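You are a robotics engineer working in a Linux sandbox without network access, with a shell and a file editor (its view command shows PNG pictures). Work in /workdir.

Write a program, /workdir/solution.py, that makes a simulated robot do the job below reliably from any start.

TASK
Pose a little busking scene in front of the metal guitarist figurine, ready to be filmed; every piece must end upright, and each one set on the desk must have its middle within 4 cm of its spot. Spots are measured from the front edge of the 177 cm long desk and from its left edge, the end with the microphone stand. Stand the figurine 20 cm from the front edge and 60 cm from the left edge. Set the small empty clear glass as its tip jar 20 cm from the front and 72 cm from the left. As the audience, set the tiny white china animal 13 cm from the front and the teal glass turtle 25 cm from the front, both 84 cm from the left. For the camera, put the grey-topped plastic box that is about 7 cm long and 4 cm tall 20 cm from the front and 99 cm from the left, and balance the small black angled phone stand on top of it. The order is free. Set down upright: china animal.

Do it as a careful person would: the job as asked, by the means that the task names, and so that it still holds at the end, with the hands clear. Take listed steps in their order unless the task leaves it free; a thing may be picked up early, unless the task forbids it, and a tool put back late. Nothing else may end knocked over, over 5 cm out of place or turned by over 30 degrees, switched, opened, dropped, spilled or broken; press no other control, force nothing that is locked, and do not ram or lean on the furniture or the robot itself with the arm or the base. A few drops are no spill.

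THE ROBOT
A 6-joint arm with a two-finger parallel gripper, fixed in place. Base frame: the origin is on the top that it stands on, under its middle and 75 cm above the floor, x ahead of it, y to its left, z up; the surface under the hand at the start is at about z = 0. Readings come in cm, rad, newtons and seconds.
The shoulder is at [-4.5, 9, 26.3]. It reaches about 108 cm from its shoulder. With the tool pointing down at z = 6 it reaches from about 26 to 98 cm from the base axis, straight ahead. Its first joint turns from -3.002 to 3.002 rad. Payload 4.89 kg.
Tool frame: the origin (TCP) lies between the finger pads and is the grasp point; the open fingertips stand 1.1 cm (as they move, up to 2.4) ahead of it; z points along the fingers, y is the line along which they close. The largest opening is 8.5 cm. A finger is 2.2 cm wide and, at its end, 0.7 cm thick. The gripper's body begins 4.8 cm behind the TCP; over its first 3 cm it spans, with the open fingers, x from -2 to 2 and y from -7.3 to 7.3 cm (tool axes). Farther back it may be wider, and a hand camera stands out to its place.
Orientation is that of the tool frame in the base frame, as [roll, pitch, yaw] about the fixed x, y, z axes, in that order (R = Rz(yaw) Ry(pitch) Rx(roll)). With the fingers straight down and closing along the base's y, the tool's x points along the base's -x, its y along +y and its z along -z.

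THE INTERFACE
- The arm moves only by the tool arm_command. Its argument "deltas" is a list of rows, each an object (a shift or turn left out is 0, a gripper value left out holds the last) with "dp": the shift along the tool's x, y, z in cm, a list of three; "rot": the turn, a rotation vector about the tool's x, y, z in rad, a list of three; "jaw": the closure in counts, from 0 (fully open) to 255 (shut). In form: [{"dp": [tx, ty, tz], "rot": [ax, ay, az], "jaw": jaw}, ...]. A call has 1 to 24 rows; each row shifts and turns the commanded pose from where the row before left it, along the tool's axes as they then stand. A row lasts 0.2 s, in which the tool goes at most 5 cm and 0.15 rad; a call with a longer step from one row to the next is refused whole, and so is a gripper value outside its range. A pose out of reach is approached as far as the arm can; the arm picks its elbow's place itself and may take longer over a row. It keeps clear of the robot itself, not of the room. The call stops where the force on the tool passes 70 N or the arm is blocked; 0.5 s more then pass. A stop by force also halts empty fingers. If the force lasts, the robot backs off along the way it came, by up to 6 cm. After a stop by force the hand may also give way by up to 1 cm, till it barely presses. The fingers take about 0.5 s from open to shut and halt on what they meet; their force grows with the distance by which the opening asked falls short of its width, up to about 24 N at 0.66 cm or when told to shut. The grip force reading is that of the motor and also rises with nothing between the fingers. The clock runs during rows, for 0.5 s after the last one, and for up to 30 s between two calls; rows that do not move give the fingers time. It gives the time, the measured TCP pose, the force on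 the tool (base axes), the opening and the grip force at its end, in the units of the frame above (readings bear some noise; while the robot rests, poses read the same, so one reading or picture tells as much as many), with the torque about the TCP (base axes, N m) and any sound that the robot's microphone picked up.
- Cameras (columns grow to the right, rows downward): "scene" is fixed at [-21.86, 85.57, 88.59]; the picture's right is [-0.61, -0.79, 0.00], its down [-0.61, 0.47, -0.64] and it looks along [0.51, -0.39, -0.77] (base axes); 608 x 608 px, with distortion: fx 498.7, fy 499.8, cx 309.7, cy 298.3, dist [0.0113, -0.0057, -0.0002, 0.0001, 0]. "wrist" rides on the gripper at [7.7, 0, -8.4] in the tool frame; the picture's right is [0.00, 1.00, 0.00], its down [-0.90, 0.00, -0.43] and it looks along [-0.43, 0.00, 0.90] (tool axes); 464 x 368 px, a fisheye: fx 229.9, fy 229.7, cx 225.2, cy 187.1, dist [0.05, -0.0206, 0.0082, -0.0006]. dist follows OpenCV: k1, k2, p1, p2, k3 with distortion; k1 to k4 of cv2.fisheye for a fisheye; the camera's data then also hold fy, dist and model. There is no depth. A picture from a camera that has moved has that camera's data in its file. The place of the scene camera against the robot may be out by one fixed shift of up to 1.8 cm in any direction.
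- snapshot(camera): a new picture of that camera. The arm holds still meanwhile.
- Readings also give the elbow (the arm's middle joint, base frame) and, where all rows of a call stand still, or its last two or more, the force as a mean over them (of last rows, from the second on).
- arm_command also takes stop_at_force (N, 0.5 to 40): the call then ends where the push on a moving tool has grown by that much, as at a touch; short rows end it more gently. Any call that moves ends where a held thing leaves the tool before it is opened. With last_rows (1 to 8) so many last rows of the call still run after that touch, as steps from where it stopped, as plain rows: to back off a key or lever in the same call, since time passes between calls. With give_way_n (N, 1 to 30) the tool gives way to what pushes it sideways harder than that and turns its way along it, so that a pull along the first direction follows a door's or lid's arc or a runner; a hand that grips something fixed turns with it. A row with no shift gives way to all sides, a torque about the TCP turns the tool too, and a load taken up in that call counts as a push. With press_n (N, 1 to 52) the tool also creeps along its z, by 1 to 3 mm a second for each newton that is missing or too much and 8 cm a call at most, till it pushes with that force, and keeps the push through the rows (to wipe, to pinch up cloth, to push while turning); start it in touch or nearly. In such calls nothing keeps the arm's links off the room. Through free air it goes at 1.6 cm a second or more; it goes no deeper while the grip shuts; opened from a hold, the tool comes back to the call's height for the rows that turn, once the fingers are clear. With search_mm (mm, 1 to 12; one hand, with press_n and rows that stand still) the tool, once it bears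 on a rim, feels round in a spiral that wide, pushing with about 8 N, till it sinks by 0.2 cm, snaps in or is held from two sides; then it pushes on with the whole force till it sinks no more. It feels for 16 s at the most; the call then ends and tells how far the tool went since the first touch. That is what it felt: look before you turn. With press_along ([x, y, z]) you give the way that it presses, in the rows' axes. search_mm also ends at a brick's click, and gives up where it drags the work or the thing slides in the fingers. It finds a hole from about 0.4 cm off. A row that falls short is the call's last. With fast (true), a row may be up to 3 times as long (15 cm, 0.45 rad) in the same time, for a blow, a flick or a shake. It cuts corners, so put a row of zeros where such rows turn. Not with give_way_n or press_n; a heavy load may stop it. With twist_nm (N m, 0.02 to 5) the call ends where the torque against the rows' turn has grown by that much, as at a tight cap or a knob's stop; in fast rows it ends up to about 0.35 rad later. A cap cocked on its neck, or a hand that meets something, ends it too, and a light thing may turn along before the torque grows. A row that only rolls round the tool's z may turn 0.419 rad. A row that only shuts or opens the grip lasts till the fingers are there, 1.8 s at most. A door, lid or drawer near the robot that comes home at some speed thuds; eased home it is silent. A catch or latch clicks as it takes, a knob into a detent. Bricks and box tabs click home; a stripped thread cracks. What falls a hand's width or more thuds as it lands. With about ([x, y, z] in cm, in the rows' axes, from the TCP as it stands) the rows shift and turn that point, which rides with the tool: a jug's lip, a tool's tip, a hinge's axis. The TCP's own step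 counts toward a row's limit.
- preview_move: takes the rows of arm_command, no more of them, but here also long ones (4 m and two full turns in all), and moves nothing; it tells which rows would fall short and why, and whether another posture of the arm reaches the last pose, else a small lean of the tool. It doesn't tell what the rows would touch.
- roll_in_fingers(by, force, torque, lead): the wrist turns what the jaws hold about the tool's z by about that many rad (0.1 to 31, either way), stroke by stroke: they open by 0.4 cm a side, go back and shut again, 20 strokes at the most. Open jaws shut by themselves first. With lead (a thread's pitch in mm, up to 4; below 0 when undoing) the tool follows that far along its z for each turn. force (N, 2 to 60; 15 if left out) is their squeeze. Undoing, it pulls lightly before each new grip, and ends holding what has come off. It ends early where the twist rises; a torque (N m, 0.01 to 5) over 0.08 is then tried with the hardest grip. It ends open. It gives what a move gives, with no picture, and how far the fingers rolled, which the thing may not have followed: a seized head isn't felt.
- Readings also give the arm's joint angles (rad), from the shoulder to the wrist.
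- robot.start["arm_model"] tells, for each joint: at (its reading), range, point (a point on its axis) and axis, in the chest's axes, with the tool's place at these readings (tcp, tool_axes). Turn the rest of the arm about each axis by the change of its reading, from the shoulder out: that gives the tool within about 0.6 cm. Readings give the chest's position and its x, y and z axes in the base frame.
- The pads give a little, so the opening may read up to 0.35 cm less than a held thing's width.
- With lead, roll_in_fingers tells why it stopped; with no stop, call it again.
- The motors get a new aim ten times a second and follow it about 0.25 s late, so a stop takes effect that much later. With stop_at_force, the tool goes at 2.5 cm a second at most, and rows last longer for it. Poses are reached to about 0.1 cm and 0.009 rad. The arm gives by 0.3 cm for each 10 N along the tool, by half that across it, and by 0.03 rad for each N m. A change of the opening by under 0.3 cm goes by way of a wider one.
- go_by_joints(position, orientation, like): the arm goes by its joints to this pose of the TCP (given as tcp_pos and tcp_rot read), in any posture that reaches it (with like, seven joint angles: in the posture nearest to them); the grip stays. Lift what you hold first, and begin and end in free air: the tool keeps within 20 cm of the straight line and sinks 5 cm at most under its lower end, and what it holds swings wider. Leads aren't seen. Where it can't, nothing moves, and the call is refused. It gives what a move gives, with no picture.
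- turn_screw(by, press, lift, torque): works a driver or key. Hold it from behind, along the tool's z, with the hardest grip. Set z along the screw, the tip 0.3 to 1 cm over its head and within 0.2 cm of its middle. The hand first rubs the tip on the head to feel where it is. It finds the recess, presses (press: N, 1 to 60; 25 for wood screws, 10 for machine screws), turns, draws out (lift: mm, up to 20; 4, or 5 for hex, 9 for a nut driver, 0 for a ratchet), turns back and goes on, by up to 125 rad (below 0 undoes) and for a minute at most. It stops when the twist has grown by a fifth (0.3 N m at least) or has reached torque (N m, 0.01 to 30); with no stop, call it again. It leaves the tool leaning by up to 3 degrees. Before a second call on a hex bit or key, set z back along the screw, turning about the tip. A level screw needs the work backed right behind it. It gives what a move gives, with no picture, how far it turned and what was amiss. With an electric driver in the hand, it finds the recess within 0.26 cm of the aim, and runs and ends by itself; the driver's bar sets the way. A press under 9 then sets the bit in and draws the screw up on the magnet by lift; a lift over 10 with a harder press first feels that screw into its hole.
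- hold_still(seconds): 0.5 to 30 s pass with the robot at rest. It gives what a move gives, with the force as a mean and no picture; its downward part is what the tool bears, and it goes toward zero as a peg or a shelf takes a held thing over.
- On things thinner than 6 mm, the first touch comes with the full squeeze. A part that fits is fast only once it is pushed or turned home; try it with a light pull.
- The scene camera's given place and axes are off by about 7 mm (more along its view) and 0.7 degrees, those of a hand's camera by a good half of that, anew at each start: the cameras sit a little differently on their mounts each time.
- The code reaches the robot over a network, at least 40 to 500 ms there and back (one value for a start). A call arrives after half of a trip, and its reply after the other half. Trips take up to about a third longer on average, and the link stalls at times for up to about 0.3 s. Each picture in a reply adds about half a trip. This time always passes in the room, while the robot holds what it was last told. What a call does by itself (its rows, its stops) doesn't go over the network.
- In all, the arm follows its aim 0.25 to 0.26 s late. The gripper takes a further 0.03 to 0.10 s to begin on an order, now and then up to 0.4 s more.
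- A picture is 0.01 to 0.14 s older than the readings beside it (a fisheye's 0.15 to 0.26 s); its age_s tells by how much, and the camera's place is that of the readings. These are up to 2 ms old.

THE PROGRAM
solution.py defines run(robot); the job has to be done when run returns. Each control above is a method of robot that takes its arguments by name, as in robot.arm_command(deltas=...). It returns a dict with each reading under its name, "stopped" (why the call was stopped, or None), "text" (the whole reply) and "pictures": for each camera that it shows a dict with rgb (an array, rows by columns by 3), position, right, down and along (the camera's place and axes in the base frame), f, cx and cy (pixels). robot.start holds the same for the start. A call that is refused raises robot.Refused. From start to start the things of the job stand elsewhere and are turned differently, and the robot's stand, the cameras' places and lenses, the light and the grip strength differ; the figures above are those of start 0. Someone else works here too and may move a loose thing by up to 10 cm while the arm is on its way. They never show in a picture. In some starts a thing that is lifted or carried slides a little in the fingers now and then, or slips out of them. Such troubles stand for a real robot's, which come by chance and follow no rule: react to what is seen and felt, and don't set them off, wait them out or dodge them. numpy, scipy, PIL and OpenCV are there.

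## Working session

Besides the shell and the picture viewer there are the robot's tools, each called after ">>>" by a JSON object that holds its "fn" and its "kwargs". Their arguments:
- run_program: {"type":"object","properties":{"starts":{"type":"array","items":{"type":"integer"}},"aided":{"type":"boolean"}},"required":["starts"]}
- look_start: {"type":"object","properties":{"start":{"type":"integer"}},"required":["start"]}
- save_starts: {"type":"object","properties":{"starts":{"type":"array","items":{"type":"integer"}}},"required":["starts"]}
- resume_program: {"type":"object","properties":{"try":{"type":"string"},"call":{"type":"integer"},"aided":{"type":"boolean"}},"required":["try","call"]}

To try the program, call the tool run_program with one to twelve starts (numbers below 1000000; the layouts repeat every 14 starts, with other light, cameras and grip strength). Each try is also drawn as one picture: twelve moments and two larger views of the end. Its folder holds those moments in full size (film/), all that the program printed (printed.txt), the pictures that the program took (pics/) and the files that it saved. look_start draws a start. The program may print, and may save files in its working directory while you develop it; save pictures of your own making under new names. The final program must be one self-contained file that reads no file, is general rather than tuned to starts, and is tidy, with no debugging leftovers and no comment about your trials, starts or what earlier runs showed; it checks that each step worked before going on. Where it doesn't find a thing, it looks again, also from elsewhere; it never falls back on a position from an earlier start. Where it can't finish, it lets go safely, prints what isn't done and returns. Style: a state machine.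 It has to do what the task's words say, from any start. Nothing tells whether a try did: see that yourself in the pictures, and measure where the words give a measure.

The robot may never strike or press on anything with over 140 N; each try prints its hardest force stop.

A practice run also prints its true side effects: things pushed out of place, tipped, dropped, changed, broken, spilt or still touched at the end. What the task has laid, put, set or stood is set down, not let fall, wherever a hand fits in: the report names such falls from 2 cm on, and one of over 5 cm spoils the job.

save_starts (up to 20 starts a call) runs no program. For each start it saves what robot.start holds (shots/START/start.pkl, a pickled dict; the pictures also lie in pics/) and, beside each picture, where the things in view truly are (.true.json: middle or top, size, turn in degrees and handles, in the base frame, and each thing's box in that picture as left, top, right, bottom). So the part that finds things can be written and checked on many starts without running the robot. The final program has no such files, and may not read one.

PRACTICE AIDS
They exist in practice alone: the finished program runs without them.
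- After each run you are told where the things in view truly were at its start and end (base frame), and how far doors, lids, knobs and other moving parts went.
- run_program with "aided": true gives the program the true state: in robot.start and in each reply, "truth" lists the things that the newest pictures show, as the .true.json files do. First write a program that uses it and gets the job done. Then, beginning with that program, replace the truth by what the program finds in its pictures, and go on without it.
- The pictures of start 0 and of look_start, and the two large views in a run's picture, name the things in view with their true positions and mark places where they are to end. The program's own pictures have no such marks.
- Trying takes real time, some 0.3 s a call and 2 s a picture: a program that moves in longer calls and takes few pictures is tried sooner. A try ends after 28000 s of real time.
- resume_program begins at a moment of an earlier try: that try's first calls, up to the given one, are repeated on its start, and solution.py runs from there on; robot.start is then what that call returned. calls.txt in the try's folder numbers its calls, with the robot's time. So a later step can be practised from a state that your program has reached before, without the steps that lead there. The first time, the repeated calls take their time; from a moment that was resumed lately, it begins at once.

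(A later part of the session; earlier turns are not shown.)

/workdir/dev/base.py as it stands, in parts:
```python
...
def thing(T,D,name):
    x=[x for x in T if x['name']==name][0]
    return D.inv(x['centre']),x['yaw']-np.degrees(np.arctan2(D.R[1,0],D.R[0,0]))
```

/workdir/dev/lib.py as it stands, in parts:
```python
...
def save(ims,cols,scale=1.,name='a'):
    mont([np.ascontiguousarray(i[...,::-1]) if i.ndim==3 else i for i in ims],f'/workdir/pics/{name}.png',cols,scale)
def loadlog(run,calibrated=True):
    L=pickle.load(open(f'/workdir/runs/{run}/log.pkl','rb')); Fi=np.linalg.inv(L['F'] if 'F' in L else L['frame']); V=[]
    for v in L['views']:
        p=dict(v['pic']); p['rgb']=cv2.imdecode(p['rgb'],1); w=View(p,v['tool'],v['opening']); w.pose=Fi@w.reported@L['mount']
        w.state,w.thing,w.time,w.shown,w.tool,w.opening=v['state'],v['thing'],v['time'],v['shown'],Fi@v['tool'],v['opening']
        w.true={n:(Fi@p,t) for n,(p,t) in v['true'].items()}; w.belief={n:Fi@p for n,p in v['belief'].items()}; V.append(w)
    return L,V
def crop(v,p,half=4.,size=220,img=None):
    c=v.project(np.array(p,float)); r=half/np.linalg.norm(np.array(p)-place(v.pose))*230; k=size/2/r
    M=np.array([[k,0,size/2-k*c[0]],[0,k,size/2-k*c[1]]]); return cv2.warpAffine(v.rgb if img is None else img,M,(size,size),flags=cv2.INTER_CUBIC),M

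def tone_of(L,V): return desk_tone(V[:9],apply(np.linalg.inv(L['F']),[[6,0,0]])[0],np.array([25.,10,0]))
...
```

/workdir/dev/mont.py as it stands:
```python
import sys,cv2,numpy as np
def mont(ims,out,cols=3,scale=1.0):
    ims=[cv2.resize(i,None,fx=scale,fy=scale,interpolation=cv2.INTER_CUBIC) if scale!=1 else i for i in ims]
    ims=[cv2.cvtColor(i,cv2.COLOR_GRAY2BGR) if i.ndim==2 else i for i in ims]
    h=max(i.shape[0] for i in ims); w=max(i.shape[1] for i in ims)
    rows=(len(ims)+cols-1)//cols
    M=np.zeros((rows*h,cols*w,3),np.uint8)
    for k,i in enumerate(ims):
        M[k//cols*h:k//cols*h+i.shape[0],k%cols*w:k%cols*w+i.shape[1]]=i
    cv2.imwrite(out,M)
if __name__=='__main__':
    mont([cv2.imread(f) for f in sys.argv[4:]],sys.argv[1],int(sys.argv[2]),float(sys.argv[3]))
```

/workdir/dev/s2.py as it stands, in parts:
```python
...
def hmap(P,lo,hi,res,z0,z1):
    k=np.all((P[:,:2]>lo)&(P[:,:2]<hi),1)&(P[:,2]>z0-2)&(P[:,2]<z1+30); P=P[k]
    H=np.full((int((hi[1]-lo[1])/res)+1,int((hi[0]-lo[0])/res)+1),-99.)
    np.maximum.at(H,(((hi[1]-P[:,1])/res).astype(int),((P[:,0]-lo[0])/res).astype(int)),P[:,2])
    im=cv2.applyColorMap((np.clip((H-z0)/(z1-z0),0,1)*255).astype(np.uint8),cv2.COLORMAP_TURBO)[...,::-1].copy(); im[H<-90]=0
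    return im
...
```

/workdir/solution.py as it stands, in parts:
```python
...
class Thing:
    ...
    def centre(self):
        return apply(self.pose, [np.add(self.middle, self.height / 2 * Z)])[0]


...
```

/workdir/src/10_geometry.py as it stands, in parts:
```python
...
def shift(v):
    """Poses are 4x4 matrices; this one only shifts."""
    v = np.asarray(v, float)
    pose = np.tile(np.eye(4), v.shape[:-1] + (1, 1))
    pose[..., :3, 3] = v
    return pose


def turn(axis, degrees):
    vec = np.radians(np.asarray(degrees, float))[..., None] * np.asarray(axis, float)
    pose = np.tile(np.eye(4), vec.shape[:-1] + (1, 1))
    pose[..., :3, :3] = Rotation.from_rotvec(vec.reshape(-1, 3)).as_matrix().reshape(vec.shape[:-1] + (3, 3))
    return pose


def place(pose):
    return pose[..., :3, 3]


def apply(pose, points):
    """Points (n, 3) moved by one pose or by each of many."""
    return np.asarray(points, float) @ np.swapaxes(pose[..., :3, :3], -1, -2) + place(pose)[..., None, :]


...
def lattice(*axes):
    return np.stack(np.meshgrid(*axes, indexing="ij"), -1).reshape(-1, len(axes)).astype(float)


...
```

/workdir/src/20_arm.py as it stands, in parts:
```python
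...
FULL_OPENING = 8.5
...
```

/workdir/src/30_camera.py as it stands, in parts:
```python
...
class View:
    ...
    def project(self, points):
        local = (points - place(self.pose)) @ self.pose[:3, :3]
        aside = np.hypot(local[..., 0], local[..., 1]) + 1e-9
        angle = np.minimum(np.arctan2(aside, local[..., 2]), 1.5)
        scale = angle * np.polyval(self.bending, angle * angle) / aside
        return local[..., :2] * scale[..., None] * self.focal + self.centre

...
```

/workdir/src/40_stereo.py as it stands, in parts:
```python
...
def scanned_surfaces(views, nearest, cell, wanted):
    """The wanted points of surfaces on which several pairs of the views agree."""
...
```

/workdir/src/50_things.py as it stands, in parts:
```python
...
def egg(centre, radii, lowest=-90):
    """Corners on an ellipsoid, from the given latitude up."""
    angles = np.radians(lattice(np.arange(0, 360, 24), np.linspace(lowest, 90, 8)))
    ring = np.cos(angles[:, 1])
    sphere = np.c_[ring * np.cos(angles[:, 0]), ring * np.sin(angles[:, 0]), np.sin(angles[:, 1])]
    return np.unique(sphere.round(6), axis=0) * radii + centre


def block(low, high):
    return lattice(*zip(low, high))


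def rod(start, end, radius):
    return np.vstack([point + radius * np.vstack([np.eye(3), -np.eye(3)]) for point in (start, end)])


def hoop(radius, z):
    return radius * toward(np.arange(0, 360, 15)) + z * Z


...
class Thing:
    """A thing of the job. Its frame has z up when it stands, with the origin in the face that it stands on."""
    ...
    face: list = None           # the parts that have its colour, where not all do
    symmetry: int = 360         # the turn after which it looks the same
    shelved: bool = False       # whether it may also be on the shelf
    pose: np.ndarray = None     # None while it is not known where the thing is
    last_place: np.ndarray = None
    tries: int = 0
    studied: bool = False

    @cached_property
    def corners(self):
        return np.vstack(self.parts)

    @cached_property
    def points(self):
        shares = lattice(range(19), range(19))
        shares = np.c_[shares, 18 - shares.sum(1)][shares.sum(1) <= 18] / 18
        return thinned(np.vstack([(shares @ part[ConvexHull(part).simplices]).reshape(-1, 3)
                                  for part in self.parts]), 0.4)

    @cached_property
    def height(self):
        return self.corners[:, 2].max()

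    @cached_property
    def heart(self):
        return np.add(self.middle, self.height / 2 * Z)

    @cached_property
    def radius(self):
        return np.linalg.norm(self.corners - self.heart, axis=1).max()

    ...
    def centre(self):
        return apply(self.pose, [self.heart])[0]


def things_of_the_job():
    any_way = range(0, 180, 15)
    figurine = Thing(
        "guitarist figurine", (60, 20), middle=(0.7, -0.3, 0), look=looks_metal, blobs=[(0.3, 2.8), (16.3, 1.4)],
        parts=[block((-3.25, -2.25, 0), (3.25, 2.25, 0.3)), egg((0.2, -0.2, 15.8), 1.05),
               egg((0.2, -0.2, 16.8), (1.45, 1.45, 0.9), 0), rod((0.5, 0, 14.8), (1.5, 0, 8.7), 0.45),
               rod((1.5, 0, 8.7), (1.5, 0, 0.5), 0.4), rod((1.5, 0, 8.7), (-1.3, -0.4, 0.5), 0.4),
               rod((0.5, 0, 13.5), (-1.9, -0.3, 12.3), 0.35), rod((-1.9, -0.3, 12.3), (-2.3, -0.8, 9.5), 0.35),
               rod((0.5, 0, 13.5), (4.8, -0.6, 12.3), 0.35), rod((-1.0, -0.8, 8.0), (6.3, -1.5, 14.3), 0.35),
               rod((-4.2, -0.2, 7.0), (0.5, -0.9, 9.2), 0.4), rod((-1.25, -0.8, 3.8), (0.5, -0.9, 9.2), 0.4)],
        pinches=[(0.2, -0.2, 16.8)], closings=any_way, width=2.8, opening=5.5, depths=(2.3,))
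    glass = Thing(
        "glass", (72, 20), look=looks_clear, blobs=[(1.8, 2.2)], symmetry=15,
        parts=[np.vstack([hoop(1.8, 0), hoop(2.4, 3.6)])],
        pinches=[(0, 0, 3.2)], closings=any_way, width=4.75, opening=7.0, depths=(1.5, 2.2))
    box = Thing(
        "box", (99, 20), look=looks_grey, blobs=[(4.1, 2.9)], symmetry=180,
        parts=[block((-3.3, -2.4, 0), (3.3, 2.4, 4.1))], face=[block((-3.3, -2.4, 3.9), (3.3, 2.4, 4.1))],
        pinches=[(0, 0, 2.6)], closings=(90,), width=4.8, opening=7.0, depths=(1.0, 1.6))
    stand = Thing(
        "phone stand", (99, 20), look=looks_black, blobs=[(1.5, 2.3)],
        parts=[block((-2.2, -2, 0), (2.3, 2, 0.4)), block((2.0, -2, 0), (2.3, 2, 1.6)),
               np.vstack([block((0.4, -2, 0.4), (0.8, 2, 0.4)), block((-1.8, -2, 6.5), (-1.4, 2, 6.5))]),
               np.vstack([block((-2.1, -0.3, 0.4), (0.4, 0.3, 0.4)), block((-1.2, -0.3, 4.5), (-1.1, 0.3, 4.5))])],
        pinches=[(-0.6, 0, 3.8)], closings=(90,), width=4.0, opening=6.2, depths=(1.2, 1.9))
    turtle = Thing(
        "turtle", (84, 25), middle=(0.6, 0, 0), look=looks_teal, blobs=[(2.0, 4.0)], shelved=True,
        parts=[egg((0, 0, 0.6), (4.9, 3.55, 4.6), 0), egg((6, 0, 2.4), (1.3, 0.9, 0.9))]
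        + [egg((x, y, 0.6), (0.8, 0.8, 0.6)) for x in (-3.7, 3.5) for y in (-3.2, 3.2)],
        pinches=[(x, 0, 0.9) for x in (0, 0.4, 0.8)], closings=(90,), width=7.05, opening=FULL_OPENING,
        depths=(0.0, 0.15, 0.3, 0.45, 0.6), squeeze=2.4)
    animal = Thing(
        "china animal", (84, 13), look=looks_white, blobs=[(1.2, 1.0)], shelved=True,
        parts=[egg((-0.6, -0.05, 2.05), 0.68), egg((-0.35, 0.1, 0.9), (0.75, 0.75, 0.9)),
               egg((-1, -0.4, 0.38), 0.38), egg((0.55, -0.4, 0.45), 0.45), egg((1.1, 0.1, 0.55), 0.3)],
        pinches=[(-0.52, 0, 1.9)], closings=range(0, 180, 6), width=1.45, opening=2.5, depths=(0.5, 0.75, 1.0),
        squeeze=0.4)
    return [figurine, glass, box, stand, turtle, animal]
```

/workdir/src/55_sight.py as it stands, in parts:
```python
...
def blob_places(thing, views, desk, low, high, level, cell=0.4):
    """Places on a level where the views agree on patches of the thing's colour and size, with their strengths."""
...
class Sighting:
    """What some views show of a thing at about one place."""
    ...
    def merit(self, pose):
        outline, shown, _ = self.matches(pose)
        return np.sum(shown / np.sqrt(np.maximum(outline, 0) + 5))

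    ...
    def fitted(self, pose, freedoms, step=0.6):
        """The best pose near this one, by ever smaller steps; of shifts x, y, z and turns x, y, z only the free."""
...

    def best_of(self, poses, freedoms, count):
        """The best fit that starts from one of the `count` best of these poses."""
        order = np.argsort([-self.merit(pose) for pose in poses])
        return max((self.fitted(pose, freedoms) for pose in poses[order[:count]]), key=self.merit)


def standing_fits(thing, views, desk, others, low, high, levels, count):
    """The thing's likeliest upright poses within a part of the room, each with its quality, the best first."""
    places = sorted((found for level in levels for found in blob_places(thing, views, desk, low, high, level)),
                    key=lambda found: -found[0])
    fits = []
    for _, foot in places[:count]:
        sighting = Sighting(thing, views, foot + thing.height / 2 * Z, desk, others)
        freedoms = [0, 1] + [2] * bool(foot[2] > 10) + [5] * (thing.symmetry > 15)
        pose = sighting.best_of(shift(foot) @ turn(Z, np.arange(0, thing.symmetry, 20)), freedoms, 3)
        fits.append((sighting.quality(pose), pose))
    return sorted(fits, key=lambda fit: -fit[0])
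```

```bash
cd /workdir && python3 - <<'EOF'
s=open('src/50_things.py').read()
a=s.index('def things_of_the_job')
s=s[:a]+'''def things_of_the_job():
    any_way = range(0, 180, 15)
    box = Thing(
        "box", (99, 20), look=looks_grey, blobs=[(4.1, 2.9)], symmetry=180,
        parts=[block((-3.3, -2.4, 0), (3.3, 2.4, 4.1))], face=[block((-3.3, -2.4, 3.9), (3.3, 2.4, 4.1))],
        pinches=[(0, 0, 2.6)], closings=(90,), width=4.8, opening=7.0, depths=(1.0, 1.6))
    stand = Thing(
        "phone stand", (99, 20), look=looks_black, blobs=[(1.5, 2.3)],
        parts=[block((-2.2, -2, 0), (2.3, 2, 0.4)), block((2.0, -2, 0), (2.3, 2, 1.45)),
               np.vstack([block((0.4, -2, 0.4), (0.7, 2, 0.4)), block((-1.8, -2, 6.5), (-1.5, 2, 6.5))]),
               np.vstack([block((-2.2, -1.4, 0.4), (0.4, 1.4, 0.4)), block((-1.1, -1.4, 4.7), (-1, 1.4, 4.7))])],
        pinches=[(-0.6, 0, 3.8)], closings=(90,), width=4.0, opening=6.2, depths=(1.2, 1.9))
    figurine = Thing(
        "guitarist figurine", (60, 20), middle=(0.7, -0.3, 0), look=looks_metal, blobs=[(0.3, 2.8), (16.3, 1.4)],
        parts=[block((-3.2, -2.2, 0), (3.1, 2.1, 0.3)), egg((0.2, -0.1, 16.1), 1.05),
               egg((0.2, -0.1, 16.9), (1.4, 1.4, 0.8), 0), rod((0.5, -0.3, 15.3), (1.4, 0, 8.2), 0.45),
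               rod((0.9, 0.1, 8.7), (1.1, 0.4, 0.5), 0.4), rod((1.9, 0.1, 8.7), (-1.9, 0.1, 1.0), 0.25),
               rod((0.1, 0.1, 14.1), (-2.2, -0.6, 12.3), 0.25), rod((-2.4, -0.9, 11.8), (-2.3, -1.4, 9.6), 0.25),
               rod((1.2, 0, 14.4), (5, -0.6, 12.3), 0.35), rod((-1.4, -1.1, 7.7), (6.2, -1.3, 14.2), 0.25),
               rod((-3.8, -1.0, 7.6), (0.8, -1.6, 8.4), 0.25), rod((-1.25, -0.8, 4.2), (0.4, -1.3, 9.2), 0.6)],
        pinches=[(0.2, -0.1, 16.8)], closings=any_way, width=2.8, opening=5.5, depths=(2.3,))
    glass = Thing(
        "glass", (72, 20), look=looks_clear, blobs=[(1.8, 2.2)], symmetry=15,
        parts=[np.vstack([hoop(1.8, 0), hoop(2.4, 3.6)])],
        pinches=[(0, 0, 3.2)], closings=any_way, width=4.75, opening=7.0, depths=(1.5, 2.2))
    turtle = Thing(
        "turtle", (84, 25), middle=(0.6, 0, 0), look=looks_teal, blobs=[(2.0, 4.0)], shelved=True,
        parts=[egg((0, 0, 0.6), (4.9, 3.5, 4.6), 0), egg((5.85, 0, 1.9), (1.4, 0.8, 0.9))]
        + [egg((x, y, 0.6), (0.8, 0.7, 0.6)) for x in (-3.6, 3.6) for y in (-3.25, 3.25)],
        pinches=[(x, 0, 0.9) for x in (0, 0.4, 0.8)], closings=(90,), width=7.05, opening=FULL_OPENING,
        depths=(0.0, 0.15, 0.3, 0.45, 0.6), squeeze=2.4)
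    animal = Thing(
        "china animal", (84, 13), look=looks_white, blobs=[(1.2, 1.0)], shelved=True,
        parts=[egg((-0.66, -0.12, 2.08), 0.71), egg((-0.38, 0.05, 0.88), (0.74, 0.74, 0.85)),
               egg((-1.05, -0.44, 0.39), 0.39), egg((0.52, -0.44, 0.49), 0.49), egg((1.03, 0.02, 0.57), 0.3),
               egg((0.3, -0.4, 1.27), 0.28), egg((-0.88, 0.26, 2.58), 0.25), egg((-0.22, -0.53, 1.98), 0.26)],
        pinches=[(-0.56, -0.05, 1.9)], closings=range(0, 180, 6), width=1.5, opening=2.5, depths=(0.5, 0.75, 1.0),
        squeeze=0.45)
    return [box, stand, figurine, glass, turtle, animal]


'''
open('src/50_things.py','w').write(s)
EOF
cd dev && cat > q4.py <<'EOF'
from lib import *
from s2 import hmap
T={t.name:t for t in things_of_the_job()}; t=T['china animal']; ims=[]
for r in ('013_start0','013_start9','013_start2'):
    L,V=loadlog(r); W=[v for v in V if v.state=='study' and v.thing==t.name][:7]; P=W[0].true[t.name][0]; c=place(P)
    S=scanned_surfaces(W,13,.3,lambda p:np.linalg.norm(p-c,axis=1)<20); np.save(f'/tmp/fine_{r}.npy',S)
    t.pose=P; d=cKDTree(t.surface).query(S)[0]
    for Q in (S,S[d>.6]):
        ims.append(cv2.resize(hmap(Q[Q[:,2]<31],c[:2]-(8,5),c[:2]+(6,7),.3,24,30),(390,340),interpolation=0))
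    k=(np.abs(S[:,1]-c[1])<1.2); ims.append(cv2.resize(hmap(S[k][:,[0,2,1]],(c[0]-8,22),(c[0]+6,34),.15,c[1]-1.2,c[1]+1.2),(390,340),interpolation=0))
    ims.append(cv2.resize(crop(W[5],c+(-1,1,1),7,390)[0],(390,340))[::-1,::-1])
save(ims,4)
EOF
python3 q4.py
```

```text
(no output)
```

View /workdir/pics/a.png

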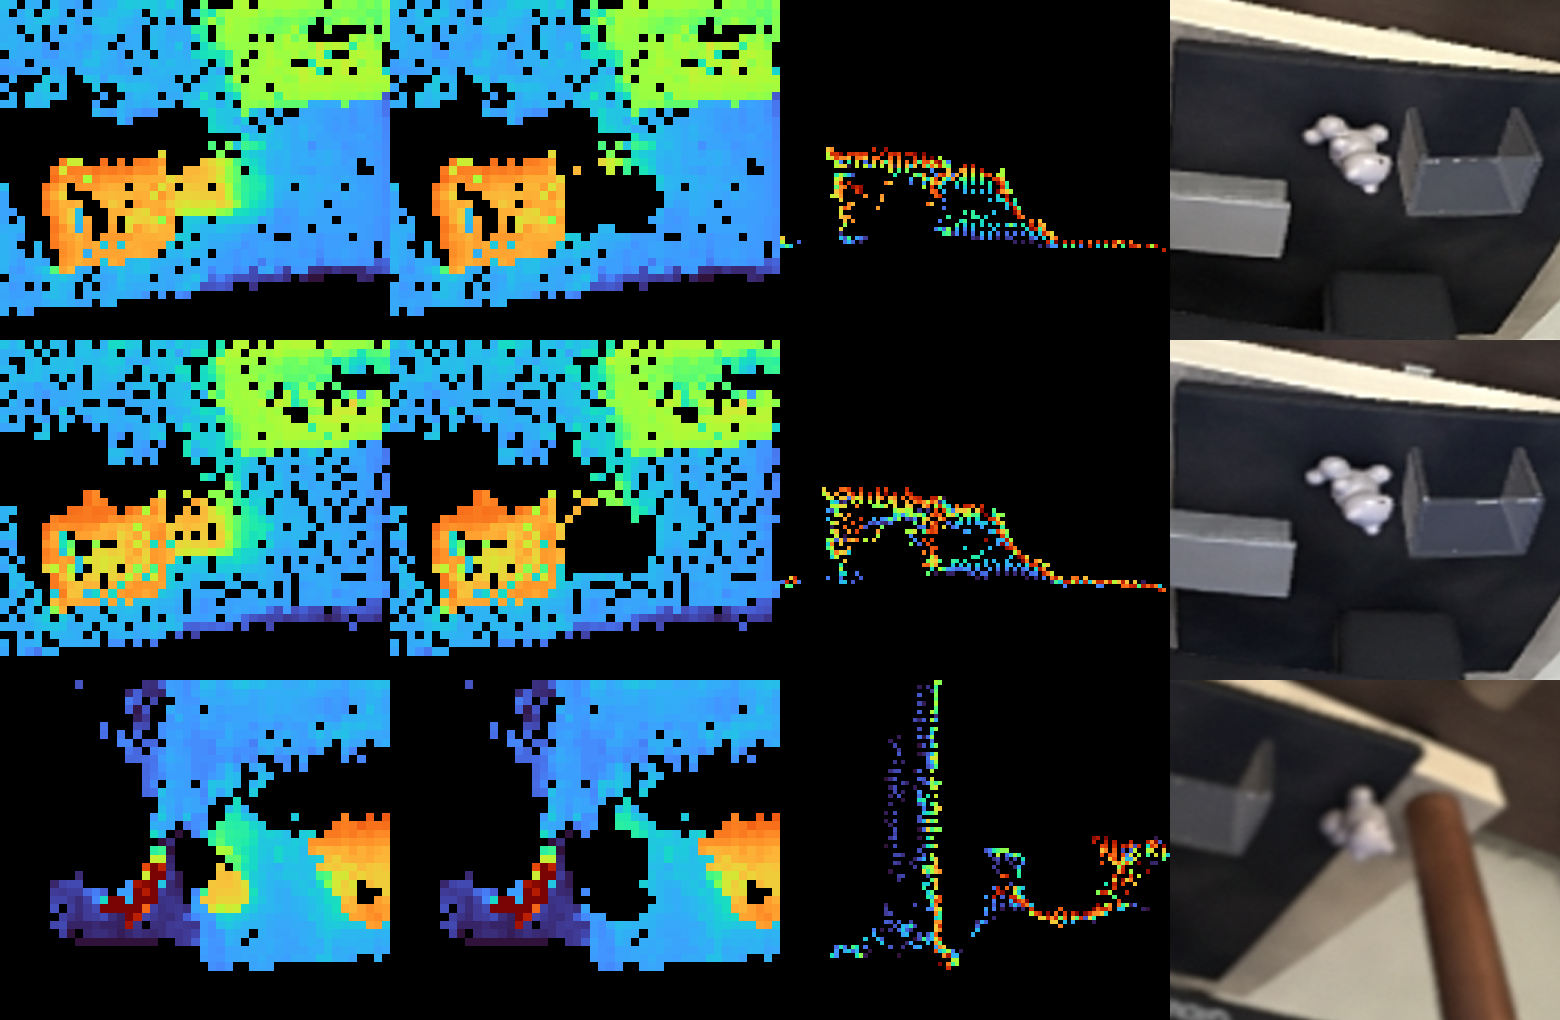

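```bash
cd /workdir && python3 - <<'EOF'
s=open('src/55_sight.py').read()
a=s.index('def standing_fits')
s=s[:a]+'''def likely_poses(thing, views, desk, others, low, high, levels, may_lie):
    """The thing's likeliest poses within a part of the room, each with its quality, the best first."""
    feet = [foot for level in levels for _, foot in sorted(blob_places(thing, views, desk, low, high, level),
                                                           key=lambda found: -found[0])[:4]]
    fits = []
    for foot in feet:
        if any(np.linalg.norm(foot - place(other.pose)) < 2.5 for other in others):
            continue
        sighting = Sighting(thing, views, foot + thing.height / 2 * Z, desk, others)
        freedoms = [0, 1] + [2] * bool(foot[2] > 10) + [5] * (thing.symmetry > 15)
        pose = sighting.best_of(shift(foot) @ turn(Z, np.arange(0, thing.symmetry, 20)), freedoms, 3)
        quality = sighting.quality(pose)
        fits.append((quality, pose))
        if may_lie and 0.25 < quality:
            poses = (shift(foot) @ turn(Z, np.arange(0, 360, 20))[:, None] @ thing.rests).reshape(-1, 4, 4)
            lying = sighting.best_of(poses, range(6), 4)
            if lying[2, 2] < 0.9 and sighting.merit(lying) > 1.08 * sighting.merit(pose):
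                fits[-1] = (sighting.quality(lying), lying)
    return sorted(fits, key=lambda fit: -fit[0])


'''
open('src/55_sight.py','w').write(s)
s=open('src/50_things.py').read()
s=s.replace('''    @cached_property
    def grasps(self):''','''    @cached_property
    def rests(self):
        """The poses other than upright in which it can lie at rest over the origin."""
        turns = turn(Y, lattice(range(30, 181, 5), range(0, 360, 5))[:, 0]) @ turn(Z, list(range(0, 360, 5)) * 31)
        poses = turns @ shift(-self.points.mean(0))
        heights, ups = -apply(poses, self.corners)[..., 2].min(1), turns[:, 2, :3]
        rests = []
        for index in np.argsort(heights):
            near = ups @ ups[index] > np.cos(np.radians(20))
            if heights[index] <= heights[near].min() and not near[rests].any() and ups[index, 2] < 0.8:
                rests.append(index)
        return shift(np.outer(heights[rests], Z)) @ poses[rests]

    @cached_property
    def grasps(self):''').replace('''        turns = turn(Y, lattice(range(30, 181, 5), range(0, 360, 5))[:, 0]) @ turn(Z, list(range(0, 360, 5)) * 31)
''','''        tilt, spin = lattice(range(30, 181, 5), range(0, 360, 5)).T
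        turns = turn(Y, tilt) @ turn(Z, spin)
''')
open('src/50_things.py','w').write(s)
EOF
cd dev && cat > q5.py <<'EOF'
from lib import *
T={t.name:t for t in things_of_the_job()}
for t in T.values(): print(t.name,len(t.rests),[np.round(r[2,:3],1).tolist() for r in t.rests[:7]])
t=T['china animal']; ims=[]
for r,k in (('013_start2',-7),('013_start2',0),('013_start0',0),('013_start9',0)):
    L,V=loadlog(r); tone=tone_of(L,V); W=[v for v in V if v.state in('study','search') and v.thing==t.name]; print(len(W),[v.state[:2] for v in W]); W=W[k:][:7]; P=W[0].true[t.name][0]; c=place(P); t0=time.time()
    fits=likely_poses(t,W,tone,[],c[:2]-10,c[:2]+10,[24.7],True)
    print(r,c,W[0].true[t.name][1],'%.0fs'%(time.time()-t0),' | '.join('%.2f (%.1f,%.1f,%.1f) up %.2f'%(q,*place(p),p[2,2]) for q,p in fits))
    P=fits[0][1]; print(P[2],apply(P,t.corners)[:,2].min())
    for v in W:
        im,M=crop(v,apply(P,[t.heart])[0],3,220)
        for p in t.parts: cv2.polylines(im,[cv2.convexHull(np.rint((v.project(apply(P,p))@M[:,:2].T+M[:,2])*16).astype(np.int32))],True,(0,255,0),1,cv2.LINE_AA,4)
        ims.append(im)
    ims+=[im*0]*(7-len(W))
save(ims[:21],7)
EOF
python3 q5.py
```

```text
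box 5 [[0.0, 0.0, -1.0], [-0.0, 1.0, 0.0], [0.0, -1.0, 0.0], [1.0, 0.0, 0.0], [-1.0, 0.0, 0.0]]
phone stand 4 [[1.0, 0.0, -0.1], [-0.8, 0.0, -0.6], [0.0, -1.0, 0.0], [-0.0, 1.0, 0.0]]
guitarist figurine 3 [[-0.0, 1.0, 0.0], [-0.2, -1.0, -0.1], [0.7, -0.7, -0.2]]
glass 2 [[0.0, 0.0, -1.0], [0.8, 0.6, 0.2]]
turtle 2 [[-0.1, -0.6, -0.8], [-0.1, 0.6, -0.8]]
china animal 3 [[0.1, 1.0, 0.0], [-0.4, -0.9, -0.3], [-0.7, 0.5, -0.5]]
15 ['st', 'st', 'st', 'st', 'st', 'st', 'se', 'se', 'se', 'se', 'se', 'se', 'se', 'se', 'se']
013_start2 [54.54 76.65 24.6 ] 83 7s 0.63 (54.9,76.6,25.0) up 1.00 | 0.56 (48.7,71.8,23.1) up 1.00 | 0.46 (62.2,76.4,26.5) up -0.10 | 0.34 (45.6,70.5,24.9) up 1.00
[ 0.    0.    1.   25.04] 25.037499999999998
15 ['st', 'st', 'st', 'st', 'st', 'st', 'se', 'se', 'se', 'se', 'se', 'se', 'se', 'se', 'se']
013_start2 [50.02 72.13 25.3 ] 3 9s 0.70 (50.1,72.0,25.6) up 1.00 | 0.43 (45.9,70.6,22.4) up 1.00 | 0.29 (59.2,61.2,23.8) up 1.00 | 0.20 (49.1,69.7,24.4) up 1.00
[ 0.    0.    1.   25.56] 25.562499999999993
7 ['st', 'st', 'st', 'st', 'st', 'st', 'st']
013_start0 [60.  73.  25.3] 3 14s 0.85 (60.1,73.0,25.3) up 1.00 | 0.44 (60.8,78.3,26.3) up -0.23 | 0.44 (65.7,77.2,25.2) up 1.00 | 0.43 (61.9,77.3,25.3) up 1.00
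[ 0.    0.    1.   25.34] 25.3375
14 ['st', 'st', 'st', 'st', 'st', 'st', 'st', 'se', 'se', 'se', 'se', 'se', 'se', 'se']
013_start9 [60.06 72.98 25.3 ] 3 14s 0.62 (58.9,73.1,27.5) up -0.77 | 0.52 (70.8,71.3,24.8) up 0.11 | 0.51 (61.9,75.9,26.4) up 0.11 | 0.43 (65.7,77.3,24.9) up 1.00
[-0.41  0.49 -0.77 27.48] 25.39726026938407
```

View /workdir/pics/a.png

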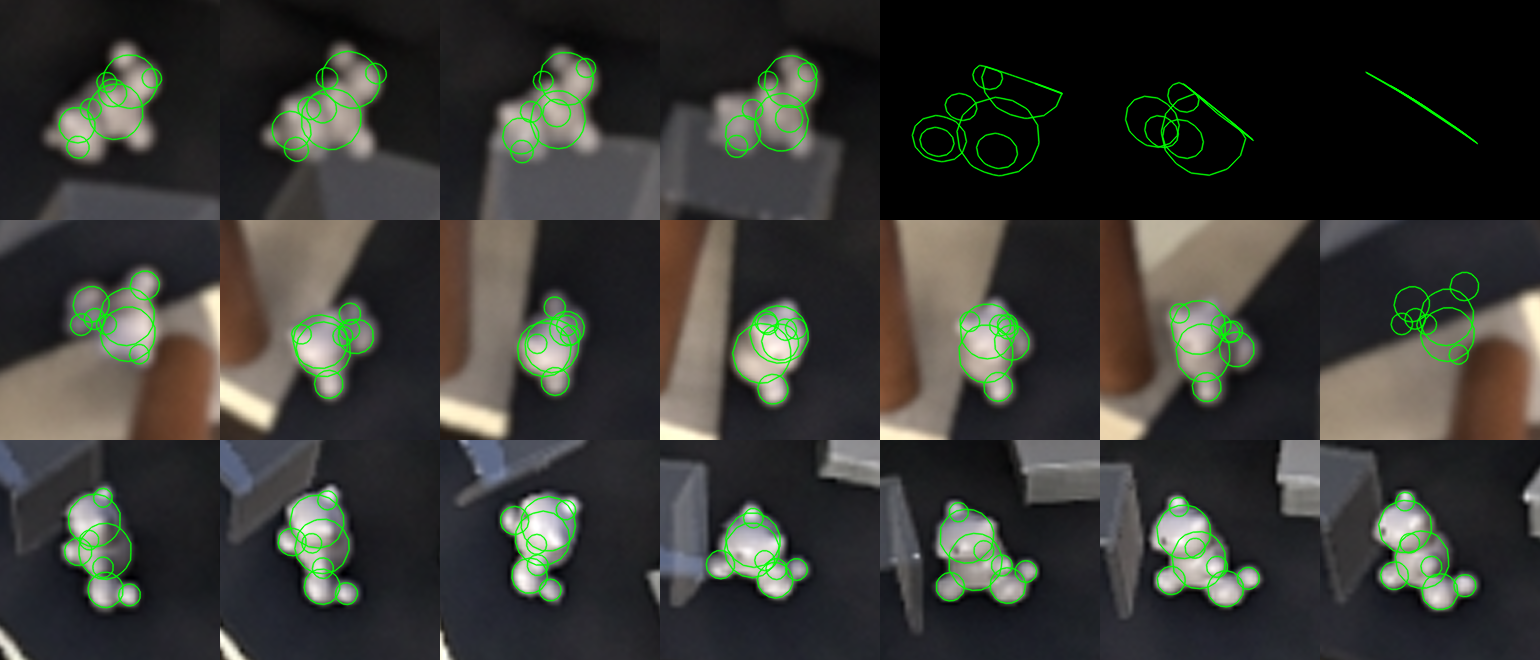

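```bash
cd /workdir && python3 - <<'EOF'
s=open('src/55_sight.py').read()
a=s.index('    def best_of')
s=s[:a]+'''    def best_of(self, turns, centre, freedoms):
        """The best fit that starts from one of these turns, tried about the centre and again about the fitted one."""
        fits = []
        for count in (2, 4):
            poses = shift(centre) @ turns @ shift(-self.thing.heart)
            order = np.argsort([-self.merit(pose) for pose in poses])
            fits += [self.fitted(pose, freedoms) for pose in poses[order[:count]]]
            centre = apply(max(fits, key=self.merit), [self.thing.heart])[0]
        return max(fits, key=self.merit)


def likely_poses(thing, views, desk, others, low, high, levels, may_lie):
    """The thing's likeliest poses within a part of the room, each with its quality, the best first."""
    feet = [foot for level in levels for _, foot in sorted(blob_places(thing, views, desk, low, high, level),
                                                           key=lambda found: -found[0])[:4]]
    fits = []
    for foot in feet:
        if all(np.linalg.norm(foot - place(other.pose)) > 2.5 for other in others):
            sighting = Sighting(thing, views, foot + thing.heart[2] * Z, desk, others)
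            freedoms = [0, 1] + [2] * bool(foot[2] > 10) + [5] * (thing.symmetry > 15)
            pose = sighting.best_of(turn(Z, np.arange(0, thing.symmetry, 20)), foot + thing.heart[2] * Z, freedoms)
            fits.append((sighting.quality(pose), pose, sighting))
    fits.sort(key=lambda fit: -fit[0])
    for index, (quality, pose, sighting) in enumerate(fits[:2] if may_lie and fits and fits[0][0] < 0.75 else []):
        turns = (turn(Z, np.arange(0, 360, 20))[:, None] @ thing.rests).reshape(-1, 4, 4)
        lying = sighting.best_of(turns, apply(pose, [thing.heart])[0], range(6))
        if lying[2, 2] < 0.9 and sighting.merit(lying) > 1.06 * sighting.merit(pose):
            fits[index] = (sighting.quality(lying), lying, sighting)
    return sorted((fit[:2] for fit in fits), key=lambda fit: -fit[0])


'''
open('src/55_sight.py','w').write(s)
s=open('src/50_things.py').read()
s=s.replace('''        return np.add(self.middle, self.height / 2 * Z)
''','''        return self.points.mean(0)
''')
s=s.replace('''        """The poses other than upright in which it can lie at rest over the origin."""''','''        """The turns that lay it on one of the sides on which it can rest."""''')
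s=s.replace('''        poses = turns @ shift(-self.points.mean(0))
        heights, ups = -apply(poses, self.corners)[..., 2].min(1), turns[:, 2, :3]
''','''        ups = turns[:, 2, :3]
        heights = ((self.heart - self.corners) @ ups.T).max(0)
''').replace("return shift(np.outer(heights[rests], Z)) @ poses[rests]","return turns[rests]")
s=s.replace("return apply(self.pose, [self.heart])[0]","return apply(self.pose, [np.add(self.middle, self.height / 2 * Z)])[0]")
open('src/50_things.py','w').write(s)
EOF
cd dev && sed -i "s/(('013_start2',-7),('013_start2',0),('013_start0',0),('013_start9',0))/(('013_start2',6),('013_start9',0),('013_start2',0),('013_start0',0))/; s/ims\[:21\]/ims[:14]/" q5.py && python3 q5.py | tail -n +7 | grep -v "'st'"
```

```text
013_start2 [54.54 76.65 24.6 ] 83 6s 0.80 (55.7,77.5,26.4) up 0.10 | 0.52 (48.8,72.4,26.1) up -0.85 | 0.50 (48.9,71.4,23.8) up 1.00 | 0.31 (46.1,70.0,24.9) up 1.00
[ 0.68 -0.73  0.1  26.35] 25.421113040345215
013_start9 [60.06 72.98 25.3 ] 3 4s 0.85 (60.0,72.9,25.4) up 1.00 | 0.43 (65.7,77.1,25.2) up 1.00 | 0.43 (69.0,70.4,23.9) up 1.00 | 0.39 (62.4,77.1,25.1) up 1.00
[ 0.    0.    1.   25.45] 25.45
013_start2 [50.02 72.13 25.3 ] 3 9s 0.70 (50.1,72.0,25.6) up 1.00 | 0.43 (45.8,70.7,22.2) up 1.00 | 0.33 (48.1,70.1,22.9) up 1.00 | 0.32 (59.2,62.4,22.9) up 1.00
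[ 0.    0.    1.   25.56] 25.562500000000004
013_start0 [60.  73.  25.3] 3 5s 0.85 (60.0,73.1,25.3) up 1.00 | 0.43 (65.7,77.2,25.1) up 1.00 | 0.42 (61.9,77.4,25.2) up 1.00 | 0.38 (61.8,79.5,25.0) up 1.00
[ 0.   0.   1.  25.3] 25.3
```

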